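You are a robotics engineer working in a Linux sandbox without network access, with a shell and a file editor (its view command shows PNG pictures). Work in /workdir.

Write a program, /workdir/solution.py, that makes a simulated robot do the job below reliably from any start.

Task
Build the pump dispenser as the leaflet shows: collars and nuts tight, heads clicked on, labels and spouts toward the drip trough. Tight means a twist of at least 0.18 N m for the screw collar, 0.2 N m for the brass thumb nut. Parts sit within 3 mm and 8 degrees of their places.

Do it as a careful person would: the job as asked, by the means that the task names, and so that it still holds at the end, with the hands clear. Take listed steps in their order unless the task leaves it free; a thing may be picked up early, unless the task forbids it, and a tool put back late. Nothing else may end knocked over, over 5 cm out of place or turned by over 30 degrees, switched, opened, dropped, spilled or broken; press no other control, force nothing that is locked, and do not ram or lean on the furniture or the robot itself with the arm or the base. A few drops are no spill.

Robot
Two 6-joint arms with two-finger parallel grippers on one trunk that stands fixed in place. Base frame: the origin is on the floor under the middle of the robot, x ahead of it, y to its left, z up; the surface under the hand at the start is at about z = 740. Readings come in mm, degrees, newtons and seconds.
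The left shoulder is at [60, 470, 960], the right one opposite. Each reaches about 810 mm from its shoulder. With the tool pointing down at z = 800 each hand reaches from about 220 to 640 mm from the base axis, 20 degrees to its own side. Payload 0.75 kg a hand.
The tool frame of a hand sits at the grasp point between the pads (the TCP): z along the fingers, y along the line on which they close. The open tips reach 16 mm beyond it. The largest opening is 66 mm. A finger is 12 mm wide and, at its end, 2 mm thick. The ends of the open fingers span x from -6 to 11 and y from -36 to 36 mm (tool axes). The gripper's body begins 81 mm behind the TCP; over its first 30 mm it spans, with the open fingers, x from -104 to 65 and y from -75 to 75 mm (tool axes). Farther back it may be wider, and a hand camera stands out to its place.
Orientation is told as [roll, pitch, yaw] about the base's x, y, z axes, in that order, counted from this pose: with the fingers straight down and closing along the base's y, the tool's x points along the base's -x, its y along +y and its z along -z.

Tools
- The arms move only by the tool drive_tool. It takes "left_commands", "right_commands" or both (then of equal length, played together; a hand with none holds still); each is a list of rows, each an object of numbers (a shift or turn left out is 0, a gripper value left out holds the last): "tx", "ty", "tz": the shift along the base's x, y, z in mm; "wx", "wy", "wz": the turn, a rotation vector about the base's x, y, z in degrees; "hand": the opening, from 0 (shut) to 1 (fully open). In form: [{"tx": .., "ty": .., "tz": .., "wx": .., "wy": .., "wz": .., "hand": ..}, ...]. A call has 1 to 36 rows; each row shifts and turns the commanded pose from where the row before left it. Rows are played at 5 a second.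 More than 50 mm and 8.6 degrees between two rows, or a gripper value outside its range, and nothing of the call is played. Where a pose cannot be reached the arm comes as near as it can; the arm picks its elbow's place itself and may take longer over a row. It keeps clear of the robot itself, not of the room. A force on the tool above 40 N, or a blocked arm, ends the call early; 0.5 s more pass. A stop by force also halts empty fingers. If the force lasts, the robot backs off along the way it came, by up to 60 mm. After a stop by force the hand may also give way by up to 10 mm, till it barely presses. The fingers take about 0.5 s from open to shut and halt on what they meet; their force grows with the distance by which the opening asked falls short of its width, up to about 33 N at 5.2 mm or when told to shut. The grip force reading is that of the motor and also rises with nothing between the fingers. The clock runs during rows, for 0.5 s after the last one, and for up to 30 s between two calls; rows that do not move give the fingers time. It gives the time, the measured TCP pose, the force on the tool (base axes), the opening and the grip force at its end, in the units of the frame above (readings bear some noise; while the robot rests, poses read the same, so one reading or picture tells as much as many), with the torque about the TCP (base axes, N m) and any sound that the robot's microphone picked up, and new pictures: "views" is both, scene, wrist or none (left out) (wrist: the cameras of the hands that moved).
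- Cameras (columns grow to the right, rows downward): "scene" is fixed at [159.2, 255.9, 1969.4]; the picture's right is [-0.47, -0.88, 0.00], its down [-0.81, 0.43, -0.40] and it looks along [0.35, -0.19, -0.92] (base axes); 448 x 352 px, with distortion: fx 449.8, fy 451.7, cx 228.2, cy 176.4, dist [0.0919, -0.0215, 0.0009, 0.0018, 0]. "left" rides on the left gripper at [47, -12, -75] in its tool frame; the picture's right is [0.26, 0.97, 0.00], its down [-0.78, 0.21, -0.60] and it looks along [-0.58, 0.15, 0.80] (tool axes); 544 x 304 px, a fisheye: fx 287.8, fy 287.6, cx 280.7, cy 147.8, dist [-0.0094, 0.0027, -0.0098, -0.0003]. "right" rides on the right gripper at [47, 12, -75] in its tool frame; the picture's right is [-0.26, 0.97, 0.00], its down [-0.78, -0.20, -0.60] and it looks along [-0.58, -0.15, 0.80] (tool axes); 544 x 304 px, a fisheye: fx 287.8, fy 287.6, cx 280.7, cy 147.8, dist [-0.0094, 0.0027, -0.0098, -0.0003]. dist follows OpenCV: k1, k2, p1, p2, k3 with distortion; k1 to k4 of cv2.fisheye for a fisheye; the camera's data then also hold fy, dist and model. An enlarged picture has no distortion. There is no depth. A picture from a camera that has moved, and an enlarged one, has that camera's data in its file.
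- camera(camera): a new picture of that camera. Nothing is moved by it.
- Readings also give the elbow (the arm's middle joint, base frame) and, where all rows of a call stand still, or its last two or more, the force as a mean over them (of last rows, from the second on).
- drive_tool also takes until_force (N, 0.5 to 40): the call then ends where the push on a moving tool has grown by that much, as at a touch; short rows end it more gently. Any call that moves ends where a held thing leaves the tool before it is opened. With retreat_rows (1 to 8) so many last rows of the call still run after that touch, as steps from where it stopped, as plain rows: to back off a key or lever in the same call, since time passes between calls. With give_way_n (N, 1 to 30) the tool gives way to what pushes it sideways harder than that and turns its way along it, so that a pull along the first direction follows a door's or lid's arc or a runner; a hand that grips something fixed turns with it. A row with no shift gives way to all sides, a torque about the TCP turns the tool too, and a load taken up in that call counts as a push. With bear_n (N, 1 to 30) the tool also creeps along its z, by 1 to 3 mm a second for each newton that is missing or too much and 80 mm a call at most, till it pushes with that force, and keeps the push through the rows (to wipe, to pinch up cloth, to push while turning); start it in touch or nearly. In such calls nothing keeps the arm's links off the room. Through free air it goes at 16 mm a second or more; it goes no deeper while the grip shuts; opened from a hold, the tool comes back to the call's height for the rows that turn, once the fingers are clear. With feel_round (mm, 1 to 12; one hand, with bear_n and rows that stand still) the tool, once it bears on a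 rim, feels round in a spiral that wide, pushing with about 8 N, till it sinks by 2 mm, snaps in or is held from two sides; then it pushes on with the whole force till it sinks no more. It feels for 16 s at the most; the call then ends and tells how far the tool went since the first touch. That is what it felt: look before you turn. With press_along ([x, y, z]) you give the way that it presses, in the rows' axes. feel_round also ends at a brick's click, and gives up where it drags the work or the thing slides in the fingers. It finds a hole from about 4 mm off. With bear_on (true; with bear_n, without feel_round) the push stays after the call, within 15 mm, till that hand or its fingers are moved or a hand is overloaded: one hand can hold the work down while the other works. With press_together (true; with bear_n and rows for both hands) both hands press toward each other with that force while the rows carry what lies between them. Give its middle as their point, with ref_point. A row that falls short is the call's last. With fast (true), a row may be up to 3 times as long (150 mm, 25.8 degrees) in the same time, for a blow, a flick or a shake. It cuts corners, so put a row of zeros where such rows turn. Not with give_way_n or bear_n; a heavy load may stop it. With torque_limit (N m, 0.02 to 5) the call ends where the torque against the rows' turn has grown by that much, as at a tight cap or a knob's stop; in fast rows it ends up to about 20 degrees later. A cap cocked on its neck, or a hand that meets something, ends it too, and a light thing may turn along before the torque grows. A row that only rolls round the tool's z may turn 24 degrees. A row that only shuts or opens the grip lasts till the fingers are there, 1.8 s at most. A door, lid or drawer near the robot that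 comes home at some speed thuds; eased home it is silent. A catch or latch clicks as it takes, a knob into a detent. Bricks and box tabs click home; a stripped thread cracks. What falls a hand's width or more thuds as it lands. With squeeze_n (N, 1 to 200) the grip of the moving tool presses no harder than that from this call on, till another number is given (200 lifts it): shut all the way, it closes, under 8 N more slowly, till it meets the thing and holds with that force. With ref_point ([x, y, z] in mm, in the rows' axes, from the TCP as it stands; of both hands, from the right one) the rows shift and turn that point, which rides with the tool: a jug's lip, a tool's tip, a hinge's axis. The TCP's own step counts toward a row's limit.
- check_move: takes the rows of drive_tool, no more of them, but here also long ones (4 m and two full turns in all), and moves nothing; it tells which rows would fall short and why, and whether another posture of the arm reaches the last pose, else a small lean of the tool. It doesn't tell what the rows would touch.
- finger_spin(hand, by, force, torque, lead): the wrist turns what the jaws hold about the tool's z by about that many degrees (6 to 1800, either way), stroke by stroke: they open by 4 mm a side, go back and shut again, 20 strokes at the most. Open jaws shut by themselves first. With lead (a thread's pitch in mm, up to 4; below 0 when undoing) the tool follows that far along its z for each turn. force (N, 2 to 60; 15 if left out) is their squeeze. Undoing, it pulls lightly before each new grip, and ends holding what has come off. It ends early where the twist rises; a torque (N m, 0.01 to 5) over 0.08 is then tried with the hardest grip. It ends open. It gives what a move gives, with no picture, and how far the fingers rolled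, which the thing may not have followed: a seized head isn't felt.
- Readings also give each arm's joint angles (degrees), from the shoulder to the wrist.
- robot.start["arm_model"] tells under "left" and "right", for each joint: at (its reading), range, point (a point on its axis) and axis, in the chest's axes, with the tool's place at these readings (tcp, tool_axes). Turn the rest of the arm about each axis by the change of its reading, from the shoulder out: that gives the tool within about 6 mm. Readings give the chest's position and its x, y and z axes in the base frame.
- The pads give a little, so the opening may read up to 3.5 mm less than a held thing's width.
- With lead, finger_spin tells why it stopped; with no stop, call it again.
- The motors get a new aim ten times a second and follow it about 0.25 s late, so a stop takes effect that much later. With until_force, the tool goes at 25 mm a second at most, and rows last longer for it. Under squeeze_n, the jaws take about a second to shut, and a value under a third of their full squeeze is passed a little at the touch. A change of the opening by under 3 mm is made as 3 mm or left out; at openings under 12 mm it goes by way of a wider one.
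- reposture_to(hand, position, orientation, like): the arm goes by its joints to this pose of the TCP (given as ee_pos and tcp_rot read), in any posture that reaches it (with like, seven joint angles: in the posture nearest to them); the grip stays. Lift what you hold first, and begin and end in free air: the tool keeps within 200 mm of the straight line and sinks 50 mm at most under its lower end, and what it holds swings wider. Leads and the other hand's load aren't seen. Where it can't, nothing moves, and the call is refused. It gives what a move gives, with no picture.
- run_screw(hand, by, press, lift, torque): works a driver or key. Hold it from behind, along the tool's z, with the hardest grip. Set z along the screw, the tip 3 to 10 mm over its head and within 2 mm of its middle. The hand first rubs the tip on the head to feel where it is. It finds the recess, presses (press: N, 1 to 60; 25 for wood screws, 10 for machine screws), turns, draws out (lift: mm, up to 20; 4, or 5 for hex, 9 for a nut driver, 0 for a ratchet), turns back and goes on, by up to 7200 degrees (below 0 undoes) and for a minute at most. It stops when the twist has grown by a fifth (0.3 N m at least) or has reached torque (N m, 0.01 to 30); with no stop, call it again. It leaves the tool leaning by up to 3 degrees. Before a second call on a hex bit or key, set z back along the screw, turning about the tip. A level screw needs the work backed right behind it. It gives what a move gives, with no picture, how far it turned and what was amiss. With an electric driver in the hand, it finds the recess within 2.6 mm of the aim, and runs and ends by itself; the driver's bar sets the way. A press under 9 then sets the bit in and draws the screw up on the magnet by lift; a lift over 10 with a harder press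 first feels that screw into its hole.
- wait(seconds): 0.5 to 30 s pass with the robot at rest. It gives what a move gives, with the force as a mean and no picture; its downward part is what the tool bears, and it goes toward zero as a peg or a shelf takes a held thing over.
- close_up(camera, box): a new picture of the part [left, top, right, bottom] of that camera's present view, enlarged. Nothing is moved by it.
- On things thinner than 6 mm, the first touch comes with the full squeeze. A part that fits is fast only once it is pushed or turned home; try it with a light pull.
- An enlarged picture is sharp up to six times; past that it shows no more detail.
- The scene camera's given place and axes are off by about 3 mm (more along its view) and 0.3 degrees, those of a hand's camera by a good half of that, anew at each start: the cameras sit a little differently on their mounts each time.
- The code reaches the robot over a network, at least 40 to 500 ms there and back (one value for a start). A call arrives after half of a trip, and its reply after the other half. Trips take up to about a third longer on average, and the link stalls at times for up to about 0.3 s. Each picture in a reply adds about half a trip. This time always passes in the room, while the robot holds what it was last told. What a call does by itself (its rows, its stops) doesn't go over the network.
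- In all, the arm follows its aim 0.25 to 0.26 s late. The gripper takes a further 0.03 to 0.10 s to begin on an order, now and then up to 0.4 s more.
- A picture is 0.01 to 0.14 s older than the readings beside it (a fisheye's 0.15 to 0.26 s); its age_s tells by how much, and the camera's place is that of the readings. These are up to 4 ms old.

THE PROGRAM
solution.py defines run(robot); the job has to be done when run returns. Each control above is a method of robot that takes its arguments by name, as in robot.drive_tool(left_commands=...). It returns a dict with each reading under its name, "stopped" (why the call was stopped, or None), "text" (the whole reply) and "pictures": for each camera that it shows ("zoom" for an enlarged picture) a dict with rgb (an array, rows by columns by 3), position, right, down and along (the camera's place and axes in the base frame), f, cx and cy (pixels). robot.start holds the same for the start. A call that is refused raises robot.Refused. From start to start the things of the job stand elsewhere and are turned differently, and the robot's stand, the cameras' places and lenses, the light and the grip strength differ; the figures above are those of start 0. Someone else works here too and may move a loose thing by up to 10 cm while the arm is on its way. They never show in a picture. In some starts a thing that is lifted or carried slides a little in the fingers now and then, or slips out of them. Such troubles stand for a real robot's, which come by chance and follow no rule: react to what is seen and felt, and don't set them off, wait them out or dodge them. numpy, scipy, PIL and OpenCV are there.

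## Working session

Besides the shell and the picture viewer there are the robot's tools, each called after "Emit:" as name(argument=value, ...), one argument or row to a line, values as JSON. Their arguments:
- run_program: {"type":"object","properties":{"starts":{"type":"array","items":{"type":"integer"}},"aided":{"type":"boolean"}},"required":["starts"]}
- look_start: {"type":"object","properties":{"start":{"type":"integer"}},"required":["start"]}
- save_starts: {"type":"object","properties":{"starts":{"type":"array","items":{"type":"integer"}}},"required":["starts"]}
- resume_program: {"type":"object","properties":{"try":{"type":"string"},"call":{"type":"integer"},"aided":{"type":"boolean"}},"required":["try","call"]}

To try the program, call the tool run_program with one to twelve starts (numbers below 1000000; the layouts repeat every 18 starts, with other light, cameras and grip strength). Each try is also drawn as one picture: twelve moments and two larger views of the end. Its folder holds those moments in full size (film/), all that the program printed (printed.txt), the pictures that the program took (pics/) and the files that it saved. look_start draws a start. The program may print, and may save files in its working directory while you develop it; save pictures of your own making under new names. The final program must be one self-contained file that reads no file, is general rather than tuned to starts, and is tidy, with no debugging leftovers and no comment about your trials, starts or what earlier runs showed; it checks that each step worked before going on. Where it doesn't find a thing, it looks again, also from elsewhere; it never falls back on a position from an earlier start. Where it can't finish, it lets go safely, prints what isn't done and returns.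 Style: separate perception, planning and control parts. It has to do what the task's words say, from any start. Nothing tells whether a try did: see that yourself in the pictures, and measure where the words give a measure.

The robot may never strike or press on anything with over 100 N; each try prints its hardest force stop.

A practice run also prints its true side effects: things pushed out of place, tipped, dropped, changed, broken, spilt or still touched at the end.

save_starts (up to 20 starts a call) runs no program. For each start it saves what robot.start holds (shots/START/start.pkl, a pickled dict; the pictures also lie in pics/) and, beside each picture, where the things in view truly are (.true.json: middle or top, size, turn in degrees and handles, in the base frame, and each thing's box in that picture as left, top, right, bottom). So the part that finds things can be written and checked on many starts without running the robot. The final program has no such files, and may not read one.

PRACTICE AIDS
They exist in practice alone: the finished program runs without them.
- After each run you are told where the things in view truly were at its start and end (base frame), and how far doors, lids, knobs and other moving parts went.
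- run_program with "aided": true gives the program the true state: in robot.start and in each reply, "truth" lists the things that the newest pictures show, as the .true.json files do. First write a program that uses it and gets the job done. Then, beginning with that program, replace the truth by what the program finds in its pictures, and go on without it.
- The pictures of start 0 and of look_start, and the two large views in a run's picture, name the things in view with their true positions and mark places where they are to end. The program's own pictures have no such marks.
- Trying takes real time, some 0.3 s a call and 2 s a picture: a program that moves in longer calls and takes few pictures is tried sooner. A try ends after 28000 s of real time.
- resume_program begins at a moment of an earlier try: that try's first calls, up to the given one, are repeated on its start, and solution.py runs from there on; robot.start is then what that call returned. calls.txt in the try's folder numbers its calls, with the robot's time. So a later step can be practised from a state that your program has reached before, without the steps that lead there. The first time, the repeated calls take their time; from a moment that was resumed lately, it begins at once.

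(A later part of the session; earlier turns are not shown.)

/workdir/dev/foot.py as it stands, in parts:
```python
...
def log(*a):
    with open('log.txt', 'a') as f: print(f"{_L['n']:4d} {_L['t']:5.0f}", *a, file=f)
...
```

Emit:
run_program(
  starts=[43,48,40,37,47,39],
)

```text
start 43: the program ran to its end; ended at 278 s after 149 calls; force stops 0; side effects: none; picture: runs/033_start43/film.png
truly, at the start (base frame, mm): dispenser stand middle [605.0, -96.0, 812.0], turned -104.0 degrees; drip trough middle [431.0, -25.0, 749.0], turned -80.0 degrees; shampoo flask middle [428.0, 123.0, 793.0], turned -94.0 degrees; dip tube middle [647.0, 240.0, 821.0], turned -95.0 degrees; conditioner flask middle [523.0, 93.0, 793.0], turned -78.0 degrees; dip tube middle [642.0, 180.0, 821.0], turned -95.0 degrees; body wash flask middle [432.0, 302.0, 793.0], turned -74.0 degrees; dip tube middle [638.0, 121.0, 821.0], turned -95.0 degrees; locking bar middle [629.0, -406.0, 762.0], turned -89.0 degrees; screw collar middle [392.0, -246.0, 748.0], turned -60.0 degrees; pump head middle [491.0, -267.0, 751.0], turned -72.0 degrees; screw collar middle [345.0, -309.0, 748.0], turned -84.0 degrees; pump head middle [509.0, -331.0, 751.0], turned -64.0 degrees; screw collar middle [429.0, -336.0, 748.0], turned -80.0 degrees; pump head middle [484.0, -406.0, 751.0], turned -79.0 degrees; brass thumb nut middle [329.0, -380.0, 747.0], turned -84.0 degrees
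truly, at the end (base frame, mm): dispenser stand middle [521.0, -65.0, 812.0], turned -105.0 degrees; drip trough middle [340.0, 409.0, 749.0], turned -96.0 degrees; shampoo flask middle [561.0, 328.0, 793.0], turned -92.0 degrees; dip tube middle [647.0, 240.0, 821.0], turned -95.0 degrees; conditioner flask middle [471.0, 437.0, 793.0], turned -79.0 degrees; dip tube middle [642.0, 180.0, 821.0], turned -95.0 degrees; body wash flask middle [409.0, 559.0, 793.0], turned -75.0 degrees; dip tube middle [638.0, 121.0, 821.0], turned -95.0 degrees; locking bar middle [629.0, -406.0, 762.0], turned -89.0 degrees; screw collar middle [392.0, -246.0, 748.0], turned -60.0 degrees; pump head middle [491.0, -267.0, 751.0], turned -72.0 degrees; screw collar middle [345.0, -309.0, 748.0], turned -84.0 degrees; pump head middle [509.0, -331.0, 751.0], turned -64.0 degrees; screw collar middle [429.0, -336.0, 748.0], turned -80.0 degrees; pump head middle [484.0, -406.0, 751.0], turned -79.0 degrees; brass thumb nut middle [329.0, -380.0, 747.0], turned -84.0 degrees
Trying again, as the drip trough is not where it was.
Trying again, as the right arm stopped: stopped in row 8 (right hand): the arm was blocked (hand on something outside); the commanded pose is now the measured one.
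Trying again, as the right arm stopped: stopped in row 8 (right hand): the arm was blocked; the commanded pose is now the measured one.
Trying again, as the right arm stopped: stopped in row 8 (right hand): the arm was blocked (hand on something outside); the commanded pose is now the measured one.
Trying again, as the right arm stopped: stopped in row 8 (right hand): the arm was blocked; the commanded pose is now the measured one.
Trying again, as the right arm stopped: stopped in row 8 (right hand): the arm was blocked (hand on something outside); the commanded pose is now the measured one.
FAILED Setback('the right arm stopped: stopped in row 10 (right hand): the arm was blocked (hand on something outside); the commanded pose is now the measured one')
Not done: drip trough, shampoo flask, conditioner flask, body wash flask, dip tube, dip tube, dip tube, screw collar, screw collar, screw collar, locking bar, thumb nut, thumb nut, pump head, pump head, pump head.

start 48: the program ran to its end; ended at 1713 s after 965 calls; force stops 0; side effects: none; picture: runs/033_start48/film.png
truly, at the start (base frame, mm): dispenser stand middle [588.0, 27.0, 812.0], turned -67.0 degrees; drip trough middle [432.0, 12.0, 749.0], turned -101.0 degrees; shampoo flask middle [383.0, 222.0, 793.0], turned -64.0 degrees; dip tube middle [660.0, 373.0, 821.0], turned -120.0 degrees; conditioner flask middle [515.0, 229.0, 793.0], turned -116.0 degrees; dip tube middle [630.0, 321.0, 821.0], turned -120.0 degrees; body wash flask middle [490.0, 297.0, 793.0], turned -93.0 degrees; dip tube middle [600.0, 269.0, 821.0], turned -120.0 degrees; locking bar middle [696.0, -278.0, 762.0], turned -103.0 degrees; screw collar middle [387.0, -129.0, 748.0], turned -86.0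 degrees; pump head middle [531.0, -148.0, 751.0], turned -109.0 degrees; screw collar middle [300.0, -76.0, 748.0], turned -113.0 degrees; pump head middle [451.0, -191.0, 751.0], turned -62.0 degrees; screw collar middle [355.0, -189.0, 748.0], turned -124.0 degrees; pump head middle [555.0, -308.0, 751.0], turned -85.0 degrees; brass thumb nut middle [396.0, -359.0, 747.0], turned -127.0 degrees
truly, at the end (base frame, mm): dispenser stand middle [395.0, 195.0, 812.0], turned -60.0 degrees; drip trough middle [365.0, 178.0, 759.0], turned -60.0 degrees; shampoo flask middle [380.0, 262.0, 803.0], turned -61.0 degrees; dip tube middle [446.0, 149.0, 829.0], turned 55.0 degrees; conditioner flask middle [413.0, 206.0, 803.0], turned -61.0 degrees; body wash flask middle [446.0, 149.0, 803.0], turned -61.0 degrees; dip tube middle [380.0, 262.0, 829.0], turned 51.0 degrees; locking bar middle [413.0, 206.0, 866.0], turned -59.0 degrees; screw collar middle [413.0, 206.0, 853.0], turned -148.0 degrees; pump head middle [430.0, 140.0, 898.0], turned -59.0 degrees; screw collar middle [446.0, 149.0, 853.0], turned 144.0 degrees; pump head middle [364.0, 253.0, 898.0], turned -59.0 degrees; screw collar middle [380.0, 262.0, 853.0], turned -60.0 degrees; pump head middle [397.0, 196.0, 898.0], turned -60.0 degrees; brass thumb nut middle [356.0, 302.0, 878.0], turned 98.0 degrees; brass thumb nut middle [470.0, 109.0, 878.0], turned 40.0 degrees
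Trying again, as the left arm stopped: stopped in row 8 (left hand): the held thing left the tool; the commanded pose is now the measured one.
Trying again, as the screw collar is not where it was.
The dispenser is built.

start 40: the program ran to its end; ended at 646 s after 452 calls; force stops 0; side effects: none; picture: runs/033_start40/film.png
truly, at the start (base frame, mm): dispenser stand middle [580.0, 42.0, 812.0], turned -122.0 degrees; drip trough middle [393.0, 44.0, 749.0], turned -84.0 degrees; shampoo flask middle [374.0, 190.0, 793.0], turned -101.0 degrees; dip tube middle [596.0, 430.0, 821.0], turned -103.0 degrees; conditioner flask middle [564.0, 234.0, 793.0], turned -72.0 degrees; dip tube middle [582.0, 372.0, 821.0], turned -103.0 degrees; body wash flask middle [336.0, 383.0, 793.0], turned -79.0 degrees; dip tube middle [568.0, 313.0, 821.0], turned -103.0 degrees; locking bar middle [602.0, -252.0, 762.0], turned -82.0 degrees; screw collar middle [376.0, -132.0, 748.0], turned -83.0 degrees; pump head middle [519.0, -137.0, 751.0], turned -95.0 degrees; screw collar middle [445.0, -146.0, 748.0], turned -71.0 degrees; pump head middle [473.0, -209.0, 751.0], turned -104.0 degrees; screw collar middle [329.0, -241.0, 748.0], turned -73.0 degrees; pump head middle [513.0, -309.0, 751.0], turned -106.0 degrees; brass thumb nut middle [450.0, -362.0, 747.0], turned -94.0 degrees
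truly, at the end (base frame, mm): dispenser stand middle [430.0, 161.0, 812.0], turned -127.0 degrees; drip trough middle [403.0, 182.0, 759.0], turned -127.0 degrees; shampoo flask middle [486.0, 201.0, 803.0], turned -127.0 degrees; dip tube middle [596.0, 430.0, 821.0], turned -103.0 degrees; conditioner flask middle [446.0, 148.0, 803.0], turned -127.0 degrees; dip tube middle [582.0, 372.0, 821.0], turned -103.0 degrees; body wash flask middle [262.0, 426.0, 770.0], turned -118.0 degrees; dip tube middle [568.0, 313.0, 821.0], turned -103.0 degrees; locking bar middle [602.0, -252.0, 762.0], turned -82.0 degrees; screw collar middle [376.0, -132.0, 748.0], turned -83.0 degrees; pump head middle [519.0, -137.0, 751.0], turned -95.0 degrees; screw collar middle [445.0, -146.0, 748.0], turned -71.0 degrees; pump head middle [473.0, -209.0, 751.0], turned -104.0 degrees; screw collar middle [329.0, -241.0, 748.0], turned -73.0 degrees; pump head middle [513.0, -309.0, 751.0], turned -106.0 degrees; brass thumb nut middle [450.0, -362.0, 747.0], turned -94.0 degrees
Trying again, as the conditioner flask slipped out of the fingers.
Trying again, as the body wash flask slipped out of the fingers.
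Trying again, as the body wash flask is not where it was.
Trying again, as the body wash flask is not where it was.
Trying again, as the body wash flask is not where it was.
Trying again, as the body wash flask is not where it was.
Trying again, as the body wash flask is not where it was.
FAILED Setback('the body wash flask is not where it was')
Not done: body wash flask, dip tube, dip tube, dip tube, screw collar, screw collar, screw collar, locking bar, thumb nut, thumb nut, pump head, pump head, pump head.

start 37: the program ran to its end; ended at 1581 s after 932 calls; force stops 0; side effects: none; picture: runs/033_start37/film.png
truly, at the start (base frame, mm): dispenser stand middle [597.0, 42.0, 812.0], turned -108.0 degrees; drip trough middle [402.0, -23.0, 749.0], turned -66.0 degrees; shampoo flask middle [337.0, 184.0, 793.0], turned -103.0 degrees; dip tube middle [559.0, 375.0, 821.0], turned -54.0 degrees; conditioner flask middle [360.0, 314.0, 793.0], turned -118.0 degrees; dip tube middle [594.0, 326.0, 821.0], turned -54.0 degrees; body wash flask middle [452.0, 335.0, 793.0], turned -56.0 degrees; dip tube middle [629.0, 278.0, 821.0], turned -54.0 degrees; locking bar middle [604.0, -308.0, 762.0], turned -80.0 degrees; screw collar middle [306.0, -71.0, 748.0], turned -103.0 degrees; pump head middle [508.0, -144.0, 751.0], turned -104.0 degrees; screw collar middle [343.0, -187.0, 748.0], turned -125.0 degrees; pump head middle [512.0, -195.0, 751.0], turned -95.0 degrees; screw collar middle [440.0, -210.0, 748.0], turned -118.0 degrees; pump head middle [477.0, -285.0, 751.0], turned -87.0 degrees; brass thumb nut middle [449.0, -402.0, 747.0], turned -91.0 degrees
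truly, at the end (base frame, mm): dispenser stand middle [418.0, 187.0, 812.0], turned -90.0 degrees; drip trough middle [384.0, 187.0, 759.0], turned -90.0 degrees; shampoo flask middle [439.0, 253.0, 803.0], turned -90.0 degrees; dip tube middle [438.0, 252.0, 829.0], turned -63.0 degrees; conditioner flask middle [439.0, 187.0, 803.0], turned -91.0 degrees; body wash flask middle [439.0, 120.0, 803.0], turned -91.0 degrees; dip tube middle [439.0, 120.0, 829.0], turned -33.0 degrees; locking bar middle [439.0, 187.0, 866.0], turned -90.0 degrees; screw collar middle [439.0, 120.0, 853.0], turned 11.0 degrees; pump head middle [420.0, 120.0, 897.0], turned -91.0 degrees; screw collar middle [439.0, 187.0, 853.0], turned -157.0 degrees; pump head middle [420.0, 253.0, 898.0], turned -91.0 degrees; screw collar middle [439.0, 253.0, 853.0], turned -44.0 degrees; pump head middle [420.0, 187.0, 897.0], turned -92.0 degrees; brass thumb nut middle [439.0, 299.0, 878.0], turned -173.0 degrees; brass thumb nut middle [439.0, 75.0, 878.0], turned 109.0 degrees
Trying again, as the screw collar is not where it was.
The dispenser is built.

start 47: the program ran to its end; ended at 2011 s after 960 calls; force stops 0; side effects: none; picture: runs/033_start47/film.png
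truly, at the start (base frame, mm): dispenser stand middle [601.0, 86.0, 812.0], turned -106.0 degrees; drip trough middle [420.0, 97.0, 749.0], turned -92.0 degrees; shampoo flask middle [341.0, 160.0, 793.0], turned -118.0 degrees; dip tube middle [617.0, 388.0, 821.0], turned -88.0 degrees; conditioner flask middle [533.0, 328.0, 793.0], turned -61.0 degrees; dip tube middle [619.0, 328.0, 821.0], turned -88.0 degrees; body wash flask middle [451.0, 304.0, 793.0], turned -85.0 degrees; dip tube middle [621.0, 268.0, 821.0], turned -88.0 degrees; locking bar middle [648.0, -272.0, 762.0], turned -65.0 degrees; screw collar middle [472.0, -71.0, 748.0], turned -74.0 degrees; pump head middle [589.0, -101.0, 751.0], turned -90.0 degrees; screw collar middle [372.0, -123.0, 748.0], turned -60.0 degrees; pump head middle [462.0, -121.0, 751.0], turned -89.0 degrees; screw collar middle [457.0, -223.0, 748.0], turned -127.0 degrees; pump head middle [484.0, -170.0, 751.0], turned -96.0 degrees; brass thumb nut middle [336.0, -213.0, 747.0], turned -127.0 degrees
truly, at the end (base frame, mm): dispenser stand middle [356.0, 133.0, 812.0], turned -114.0 degrees; drip trough middle [326.0, 147.0, 759.0], turned -114.0 degrees; shampoo flask middle [403.0, 185.0, 803.0], turned -115.0 degrees; dip tube middle [403.0, 185.0, 829.0], turned -130.0 degrees; conditioner flask middle [375.0, 124.0, 803.0], turned -116.0 degrees; dip tube middle [375.0, 125.0, 829.0], turned 49.0 degrees; body wash flask middle [349.0, 64.0, 803.0], turned -114.0 degrees; dip tube middle [348.0, 64.0, 829.0], turned 124.0 degrees; locking bar middle [376.0, 124.0, 866.0], turned -114.0 degrees; screw collar middle [375.0, 124.0, 853.0], turned -155.0 degrees; pump head middle [386.0, 193.0, 897.0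], turned -116.0 degrees; screw collar middle [403.0, 185.0, 853.0], turned 174.0 degrees; pump head middle [359.0, 132.0, 897.0], turned -115.0 degrees; screw collar middle [349.0, 64.0, 853.0], turned -169.0 degrees; pump head middle [332.0, 71.0, 897.0], turned -116.0 degrees; brass thumb nut middle [421.0, 227.0, 878.0], turned -83.0 degrees
Trying again, as the drip trough is not where it was.
The dispenser is built.

start 39: the program ran to its end; ended at 1529 s after 940 calls; force stops 0; side effects: none; picture: runs/033_start39/film.png
truly, at the start (base frame, mm): dispenser stand middle [586.0, 109.0, 812.0], turned -91.0 degrees; drip trough middle [419.0, 79.0, 749.0], turned -120.0 degrees; shampoo flask middle [476.0, 312.0, 793.0], turned -67.0 degrees; dip tube middle [660.0, 425.0, 821.0], turned -84.0 degrees; conditioner flask middle [383.0, 288.0, 793.0], turned -114.0 degrees; dip tube middle [666.0, 365.0, 821.0], turned -84.0 degrees; body wash flask middle [519.0, 458.0, 793.0], turned -75.0 degrees; dip tube middle [672.0, 305.0, 821.0], turned -84.0 degrees; locking bar middle [599.0, -230.0, 762.0], turned -96.0 degrees; screw collar middle [427.0, -58.0, 748.0], turned -101.0 degrees; pump head middle [557.0, -68.0, 751.0], turned -95.0 degrees; screw collar middle [375.0, -65.0, 748.0], turned -100.0 degrees; pump head middle [473.0, -137.0, 751.0], turned -134.0 degrees; screw collar middle [388.0, -184.0, 748.0], turned -125.0 degrees; pump head middle [455.0, -212.0, 751.0], turned -78.0 degrees; brass thumb nut middle [533.0, -282.0, 747.0], turned -128.0 degrees
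truly, at the end (base frame, mm): dispenser stand middle [503.0, 355.0, 812.0], turned -70.0 degrees; drip trough middle [471.0, 344.0, 759.0], turned -70.0 degrees; shampoo flask middle [500.0, 424.0, 803.0], turned -71.0 degrees; dip tube middle [500.0, 424.0, 829.0], turned 58.0 degrees; conditioner flask middle [523.0, 363.0, 803.0], turned -71.0 degrees; dip tube middle [523.0, 362.0, 829.0], turned 22.0 degrees; body wash flask middle [545.0, 300.0, 803.0], turned -72.0 degrees; dip tube middle [545.0, 300.0, 829.0], turned -126.0 degrees; locking bar middle [523.0, 362.0, 866.0], turned -71.0 degrees; screw collar middle [500.0, 424.0, 853.0], turned 95.0 degrees; pump head middle [527.0, 294.0, 897.0], turned -71.0 degrees; screw collar middle [545.0, 300.0, 853.0], turned -10.0 degrees; pump head middle [483.0, 418.0, 897.0], turned -71.0 degrees; screw collar middle [523.0, 363.0, 853.0], turned 73.0 degrees; pump head middle [506.0, 356.0, 898.0], turned -71.0 degrees; brass thumb nut middle [560.0, 257.0, 878.0], turned 77.0 degrees
The dispenser is built.
```

```bash
cd /workdir; cat > dev/ev <<'EOF'
#!/bin/bash
# ev run [from to]: main events
grep 'PICK\|INSERT\|FINISH\|DONE\|  >\|SETBACK\|find\|DRAG\|RECOVER\|recall\|  stand\|SETDOWN\|label' /workdir/runs/$1*/log.txt | awk -v a=${2:-0} -v b=${3:-9999} '$1>=a&&$1<=b' | cut -c1-${4:-125}
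EOF
chmod +x dev/ev; dev/ev 033_start43 60 125; dev/lg 033_start43 100 122 150
```

```text
  71   126 SETDOWN [343.4 409.2] 
  71   126 DRAG right [606.4 -98.7 739.9] -15 [-151.6  136.5    0. ] tilt 32 y 1
  76   138   look 0.6s  stand 0.77 d7.5/0.9 | rac84 bar96 lea83
  78   141   look 0.1s  stand 0.78 d0.4/0.1 | rac85 bar95 lea86
  80   146   > drive_tool  stopped in row 8 (right hand): the arm was blocked (hand on something outside); the commanded pose
  80   146 SETBACK the right arm stopped: stopped in row 8 (right hand): the arm was blocked (hand on something outside); the
  80   146 DRAG right [608.6 -96.8 739.8] -14 [-60.   0.   0.] tilt 32 y 2
  84   152   look 1.1s  stand 0.78 d21.1/2.0 | rac80 lea94
  86   156   look 0.1s  stand 0.74 d0.3/0.1 | rac69 lea91 tub76
  91   166   look 0.9s  stand 0.75 d8.2/3.0 | rac74 bar88 lea91 tub25
  91   166   stand [532.9 -85.6 739.8] -16 257
  91   166 DRAG right [532.9 -85.6 739.8] -16 [-112.4  124.8    0. ] tilt 16 y 1
  93   171   look 0.5s  stand 0.81 d1.2/0.4 | rac73 bar94 hea89
  95   176   > drive_tool  stopped in row 8 (right hand): the arm was blocked; the commanded pose is now the measured one
  95   176 SETBACK the right arm stopped: stopped in row 8 (right hand): the arm was blocked; the commanded pose is now the m
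  95   176 DRAG right [532.5 -85.4 739.8] -16 [-112.4  124.8    0. ] tilt 24 y 0
  99   183   look 0.7s  stand 0.81 d9.2/0.9 | rac39 bar85 lea7 hea72 hea45
 101   185   look 0.1s  stand 0.78 d0.5/0.1 | rac41 bar77 lea14 hea76 hea39
 103   190   > drive_tool  stopped in row 8 (right hand): the arm was blocked (hand on something outside); the commanded pose
 103   190 SETBACK the right arm stopped: stopped in row 8 (right hand): the arm was blocked (hand on something outside); the
 103   190 PICK left body [435. 301. 740.] cost 0.3 tilt 0
 122   223 SETDOWN [413.5 559.6] 
 122   223 DRAG right [531.3 -85.4 739.7] -16 [-49.4  68.    0. ] tilt 16 y 1
 125   231   look 0.6s  stand 0.81 d6.7/0.9 | rac36 bar93 hea77 hea62
 100   185   move r 5 err [ 1.5 -3.  -1.7 -0.4  0.  -0.2]  
 101   185   look 0.1s  stand 0.78 d0.5/0.1 | rac41 bar77 lea14 hea76 hea39
 102   188   move r 54 err [-0.4 -1.2 -1.9 -0.3  0.2 -0.1]  
 103   190   > drive_tool  stopped in row 8 (right hand): the arm was blocked (hand on something outside); the commanded pose is now the measured one
 103   190 SETBACK the right arm stopped: stopped in row 8 (right hand): the arm was blocked (hand on something outside); the commanded pose is now th
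 103   190 PICK left body [435. 301. 740.] cost 0.3 tilt 0
 104   193   move r 173 err [ 5.4  1.6 20.5  1.1 -1.2  0.2]  
 106   198   move r 438 err [ 1.6 -0.2  3.   0.  -0.6 -0.3]  
 107   200   move r 4 err [ 1.5 -0.2 -0.5  0.1  0.1 -0.2]  
 108   203   move l 239 err [-1.6 -0.2 -1.7  0.   0.4  0.1]  
 109   204   move l 4 err [ 0.6 -0.8  1.4 -0.2 -0.4 -0. ]  
 110   204   look 0.5s  body 0.76 d1.5/0.6 | tro65 rac86 sha79 con83 tub69
 111   207   move l 24 err [-1.8 -1.3 -0.8  0.2 -0.2 -0.3]  
 112   207   look 0.1s  body 0.72 d0.2/0.2 | tro58 rac87 sha79 con84
 113   209   move l 14 err [-0.7 -1.  -1.2 -0.2  0.3  0.3]  
 114   209   look 0.1s  body 0.73 d0.3/0.2 | tro58 rac85 sha79 con86
 115   211   opening 0 22.9 33.1
 116   213   move l 24 err [-1.1  0.2 -0.9  0.1  0.4 -0.1]  
 117   217   move l 261 err [-0.9  0.5 -0.3  0.2  0.1  0. ]  
 118   217   look 0.2s  body 0.78 d1.3/0.6 | con75
 119   220   move l 18 touch err [-0.8 -0.3  0.4 -0.1  0.1 -0.1] [-0.4, -0.8, 4.1] tw 0.04
 120   221   opening 31 30.7 0.0
 121   223   move l 27 err [-2.1 -0.9  0.5 -0.2  0.   0.1]  
 122   223   look 0.3s  body 0.80 d0.5/0.3 | con73
 122   223 SETDOWN [413.5 559.6] 
 122   223 DRAG right [531.3 -85.4 739.7] -16 [-49.4  68.    0. ] tilt 16 y 1
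```

```bash
cd /workdir && dev/ev 033_start40 100 400
```

```text
 100   168 FINISH troug ck [ 0.2 -0.2  0.4]
 110   189 DONE troug [ 0.9  2.2 -0.4 -0.5  1.1 -0.1]
 112   193   label shamp -11 -> -11
 112   193 PICK left shamp [467. 428. 740.] cost 0.4 tilt 0
 121   206 INSERT shamp ck
 131   220 FINISH shamp ck [0.  0.1 0.4]
 137   227   label shamp -37 -> -37
 137   227 DONE shamp [-0.3  0.   0.4 -0.  -0.   0.3]
 139   231   label condi 109 -> 18
 139   231 PICK left condi [326. 251. 740.] cost 0.3 tilt 0
 148   244   > drive_tool  stopped in row 6 (left hand): the held thing left the tool; the commanded pose is now the measured
 148   244 SETBACK the conditioner flask slipped out of the fingers
 148   244 RECOVER ck ['condi']
 153   250   find condi 0.75 [360. 265. 762.] 165 90
 153   250 PICK left condi [360. 265. 762.] cost 8.6 tilt 39
 170   279 SETDOWN [333.2 240.2] 
 175   287   label condi -100 -> 80
 175   287 PICK left condi [334. 240. 740.] cost 0.4 tilt 0
 184   300 INSERT condi ck
 194   314 FINISH condi ck [ 0.1 -0.   1.1]
 200   322   label condi -38 -> -38
 200   322 DONE condi [-0.1 -0.   0.4  0.1  0.1 -0.7]
 202   326   label body 10 -> 17
 202   326 PICK left body [339. 387. 740.] cost 0.4 tilt 0
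 211   338 INSERT body ck
 212   340   > drive_tool  stopped in row 5 (left hand): the held thing left the tool; the commanded pose is now the measured
 212   340 SETBACK the body wash flask slipped out of the fingers
 212   340 RECOVER ck ['body']
 217   346   recall body True 0.71
 220   351 RECOVER ck ['body']
 222   355   recall body False 0.4
 222   355   find body False [408.  95. 749.] -38 2
 238   358   recall body True 0.51
 240   365 SETBACK the body wash flask is not where it was
 240   365 RECOVER ck ['body']
 242   369   recall body False 0.36
 242   369   find body False [407.  96. 748.] -37 7
 258   372   recall body False 0.44
 258   372   find body False [407.  96. 748.] -37 7
 260   382   recall body False 0.35
 260   382   find body False [407.  96. 748.] -37 7
 262   385   recall body False 0.34
 262   385   find body False [407.  96. 748.] -37 7
 264   389   recall body False 0.44
 264   389   find body False [407.  96. 748.] -37 7
 266   392   recall body False 0.24
 266   392   find body False [407.  96. 748.] -37 7
 268   397   find body False [407.  96. 748.] -37 7
 270   400   find body False [407.  96. 748.] -37 7
 272   404   recall body True 0.64
 276   412 RECOVER ck ['body']
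 278   416   recall body False 0.44
 278   416   find body False [410.  95. 752.] -35 4
 294   419   recall body False 0.44
 294   419   find body False [410.  95. 752.] -35 4
 296   428   recall body False 0.38
 296   428   find body False [410.  95. 752.] -35 4
 298   432   recall body False 0.3
 298   432   find body False [410.  95. 752.] -35 4
 300   435   recall body False 0.45
 300   435   find body False [410.  95. 752.] -35 4
 302   439   recall body False 0.24
 302   439   find body False [410.  95. 752.] -35 4
 304   444   find body False [410.  95. 752.] -35 4
 306   447   find body False [410.  95. 752.] -35 4
 308   450   recall body True 0.64
 311   458 SETBACK the body wash flask is not where it was
 311   458 RECOVER ck ['body']
 313   462   recall body False 0.36
 313   462   find body False [410.  94. 752.] -33 5
 329   465   recall body False 0.42
 329   465   find body False [410.  95. 752.] -33 5
 331   474   recall body False 0.33
 331   474   find body False [410.  95. 752.] -33 5
 333   478   recall body False 0.3
 333   478   find body False [410.  95. 752.] -33 5
 335   482   recall body False 0.47
 335   482   find body False [410.  94. 752.] -33 5
 337   485   recall body False 0.21
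 337   485   find body False [410.  95. 752.] -33 5
 339   490   find body False [410.  95. 752.] -33 5
 341   493   find body False [410.  95. 752.] -33 5
 343   496   recall body True 0.63
 346   505 SETBACK the body wash flask is not where it was
 346   505 RECOVER ck ['body']
 348   509   recall body False 0.35
 348   509   find body False [410.  95. 752.] -33 5
 364   512   recall body False 0.39
 364   512   find body False [410.  95. 752.] -33 5
 366   521   recall body False 0.41
 366   521   find body False [410.  95. 752.] -33 5
 368   524   recall body False 0.31
 368   524   find body False [410.  95. 752.] -33 5
 370   528   recall body False 0.42
 370   528   find body False [410.  95. 752.] -33 5
 372   531   recall body False 0.17
 372   531   find body False [410.  95. 752.] -33 5
 374   536   find body False [410.  95. 752.] -33 5
 376   539   find body False [410.  95. 752.] -33 5
 378   542   recall body True 0.66
 381   550 SETBACK the body wash flask is not where it was
 381   550 RECOVER ck ['body']
 383   554   recall body False 0.36
 383   554   find body False [410.  95. 752.] -32 5
 399   557   recall body False 0.4
 399   557   find body False [410.  95. 752.] -32 5
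```

```bash
cd /workdir && ls runs/033_start40/film | tail -4; dev/ov 033_start40 2 760 f-1 f-2 217 258
```

```text
08_326s.png
09_408s.png
10_570s.png
11_646s.png
```

View /workdir/view/a.png

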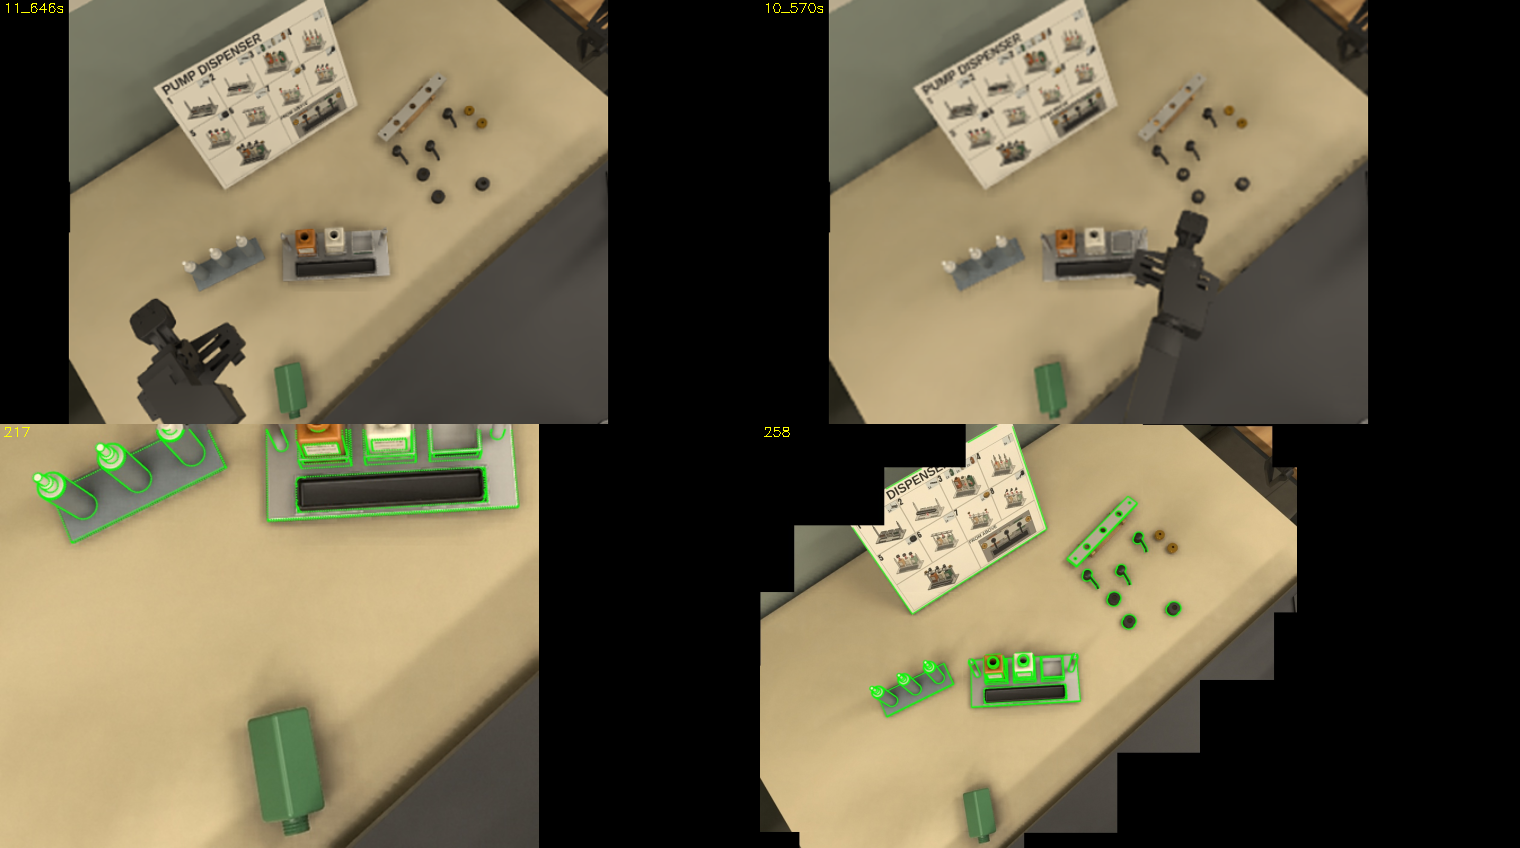

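```bash
cd /workdir && rm view/a.png; sed -i "s/|  stand\\\\|/|[0-9]   stand\\\\|/" dev/ev; for d in runs/032* runs/033*; do echo $d; grep 'DRAG\|[0-9]   stand' $d/log.txt | cut -c1-100; done | grep -v '^ 1[2-9].*right'; dev/ev 033_start48 | grep -B2 -A6 'held thing left' | head -12; python dev/sc.py 033_start48 033_start47
```

```text
runs/032_start105
  78   142 DRAG left [578.9  86.3 740. ] 0 [-180.    0.    0.] tilt 24 y -0
  88   170   stand [383.   86.8 739.9] -1 45
  88   170 DRAG left [383.   86.8 739.9] -1 [ 0. 80.  0.] tilt 8 y -4
  95   187   stand [379.6 156.  739.9] 3 -8
runs/032_start41
  48    86 DRAG left [515.7  38.9 739.9] -4 [-45.7 215.2   0. ] tilt 16 y -3
  56   108   stand [471.4 256.3 740. ] 11 -2
  71   134 DRAG left [469.8 254.  740. ] 11 [-16.2  11.8   0. ] tilt 0 y -1
  79   150   stand [457.3 261.8 740. ] 11 -17
runs/032_start49
  63    96 DRAG left [573.9  27.8 739.9] -4 [-153.9  170.9    0. ] tilt 40 y -0
  71   118   stand [425.2 194.  739.9] -2 -12
runs/032_start80
  67   112 DRAG left [600.  42. 740.] -1 [-60.   0.   0.] tilt 40 y -1
  77   136   stand [536.9  45.2 739.9] 0 175
  77   136 DRAG left [536.9  45.2 739.9] 0 [-133.8  148.6    0. ] tilt 24 y -2
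  84   154   stand [402.2 194.4 739.9] 1 -24
runs/033_start37
  82   126 DRAG left [593.4  44.4 739.9] -18 [-53.4  38.8   0. ] tilt 40 y -0
  92   151   stand [537.2  80.5 739.9] -19 125
  92   151 DRAG left [537.2  80.5 739.9] -19 [-121.4   88.2    0. ] tilt 16 y -0
  99   168   stand [424.3 150.8 739.9] -4 17
 114   192 DRAG left [423.7 154.5 739.9] -4 [-4.2 39.8  0. ] tilt 8 y -4
 122   209   stand [418.2 187.7 739.8] 1 -9
runs/033_start39
  65    96 DRAG left [585.4 108.4 739.9] -1 [-71.1 218.7   0. ] tilt 24 y -3
  73   116   stand [518.6 332.2 739.9] 16 7
 103   161 DRAG left [517.  332.  739.9] 16 [-15.  26.   0.] tilt 8 y -4
 111   176   stand [503.6 355.8 739.9] 20 -13
runs/033_start40
  65   103 DRAG left [581.6  40.7 739.9] -32 [-97.1  70.5   0. ] tilt 32 y -0
  73   124   stand [482.7 111.3 739.9] -39 44
  73   124 DRAG left [482.7 111.3 739.9] -39 [-46.8  52.    0. ] tilt 0 y -0
  80   140   stand [434.  160.4 739.9] -38 -24
runs/033_start43
  71   126 DRAG right [606.4 -98.7 739.9] -15 [-151.6  136.5    0. ] tilt 32 y 1
  80   146 DRAG right [608.6 -96.8 739.8] -14 [-60.   0.   0.] tilt 32 y 2
  91   166   stand [532.9 -85.6 739.8] -16 257
  91   166 DRAG right [532.9 -85.6 739.8] -16 [-112.4  124.8    0. ] tilt 16 y 1
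  95   176 DRAG right [532.5 -85.4 739.8] -16 [-112.4  124.8    0. ] tilt 24 y 0
runs/033_start47
  73   155 DRAG left [599.   85.5 740. ] -17 [-120.    0.    0.] tilt 32 y -0
  83   183   stand [471.   93.8 740. ] -17 74
  83   183 DRAG left [471.   93.8 740. ] -17 [-127.2   27.     0. ] tilt 0 y 0
  90   202   stand [353.6 132.3 740. ] -24 -35
runs/033_start48
  82   133 DRAG left [587.6  26.5 739.7] 23 [-131.1   95.2    0. ] tilt 48 y -1
  92   159   stand [464.  121.7 739.7] 26 89
  92   159 DRAG left [464.  121.7 739.7] 26 [-81.7  73.6   0. ] tilt 0 y -4
  99   176   stand [393.  196.  739.7] 30 -13
 484   825 FINISH colla ck [ 0.3 -0.2  5.7]
 493   842   > drive_tool {'squeeze_n': 200} heard: thud
 505   870   > drive_tool {'fast': True} stopped in row 8 (left hand): the held thing left the tool; the commanded pose is no
 505   870 SETBACK the left arm stopped: stopped in row 8 (left hand): the held thing left the tool; the commanded pose is no
 512   880 SETBACK the screw collar is not where it was
 512   880 RECOVER ck ['colla']
 515   886   recall colla False 0.3
 515   886   find colla 0.95 [579. 105. 740.] -104 0
 516   886   find colla 0.88 [578. 105. 740.] 31 0
 516   886 PICK left colla [578. 105. 740.] cost 1.9 tilt 24
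033_start48
  344 colla 102s  L322| L642| L869|.....................|... 1243:.44 h 9.9 -105.1
  418 colla 55s  L324| L644| L870|.. 913:.27 918:.38 h 6.2 -104.6
  484 colla 45s  L320| L640| h 5.7 0.4
  550 colla 106s  L320| L640| L869|.....................|.. 1226:.15 1232:.33 h 10. -103.7
  699 nut 124s  L320| L640| L959| L1279| L1599| L1919| L2129|.... 2202:.19 2207:.16. 2228:.18 2233:.37 h 7.2 -129.9
  776 nut 135s  L320| L639| L959| L1279| L1599| L1919| L2128|... 2187:.18 2193:.25 2199:.28 2204:.20 2210:.18 2224:.34 h 6.8 -147.
033_start47
  338 colla 68s  L320| L640| L869|.. 913:.27 918:.19 923:.36 h 6.6 -105.5
  388 colla 68s  L320| L640| L869|.. 913:.22 918:.26 924:.45 h 6.8 -0.7
  440 colla 125s  L320| L640| L870|......................|... 1247:.54 h 9.4 -104.2
  612 nut 154s  L320| L640| L960| L1279| L1599| L1919| L2127|... 2185:.22 2190:.22 2195:.19. 2215:.11 2228:.45 h 6.6 1.4
  698 nut 140s  L320| L640| L960| L1280| L1599| L1918| L2126|... 2185:.23 2191:.18.. 2225:.45 h 7.1 -146.8
```

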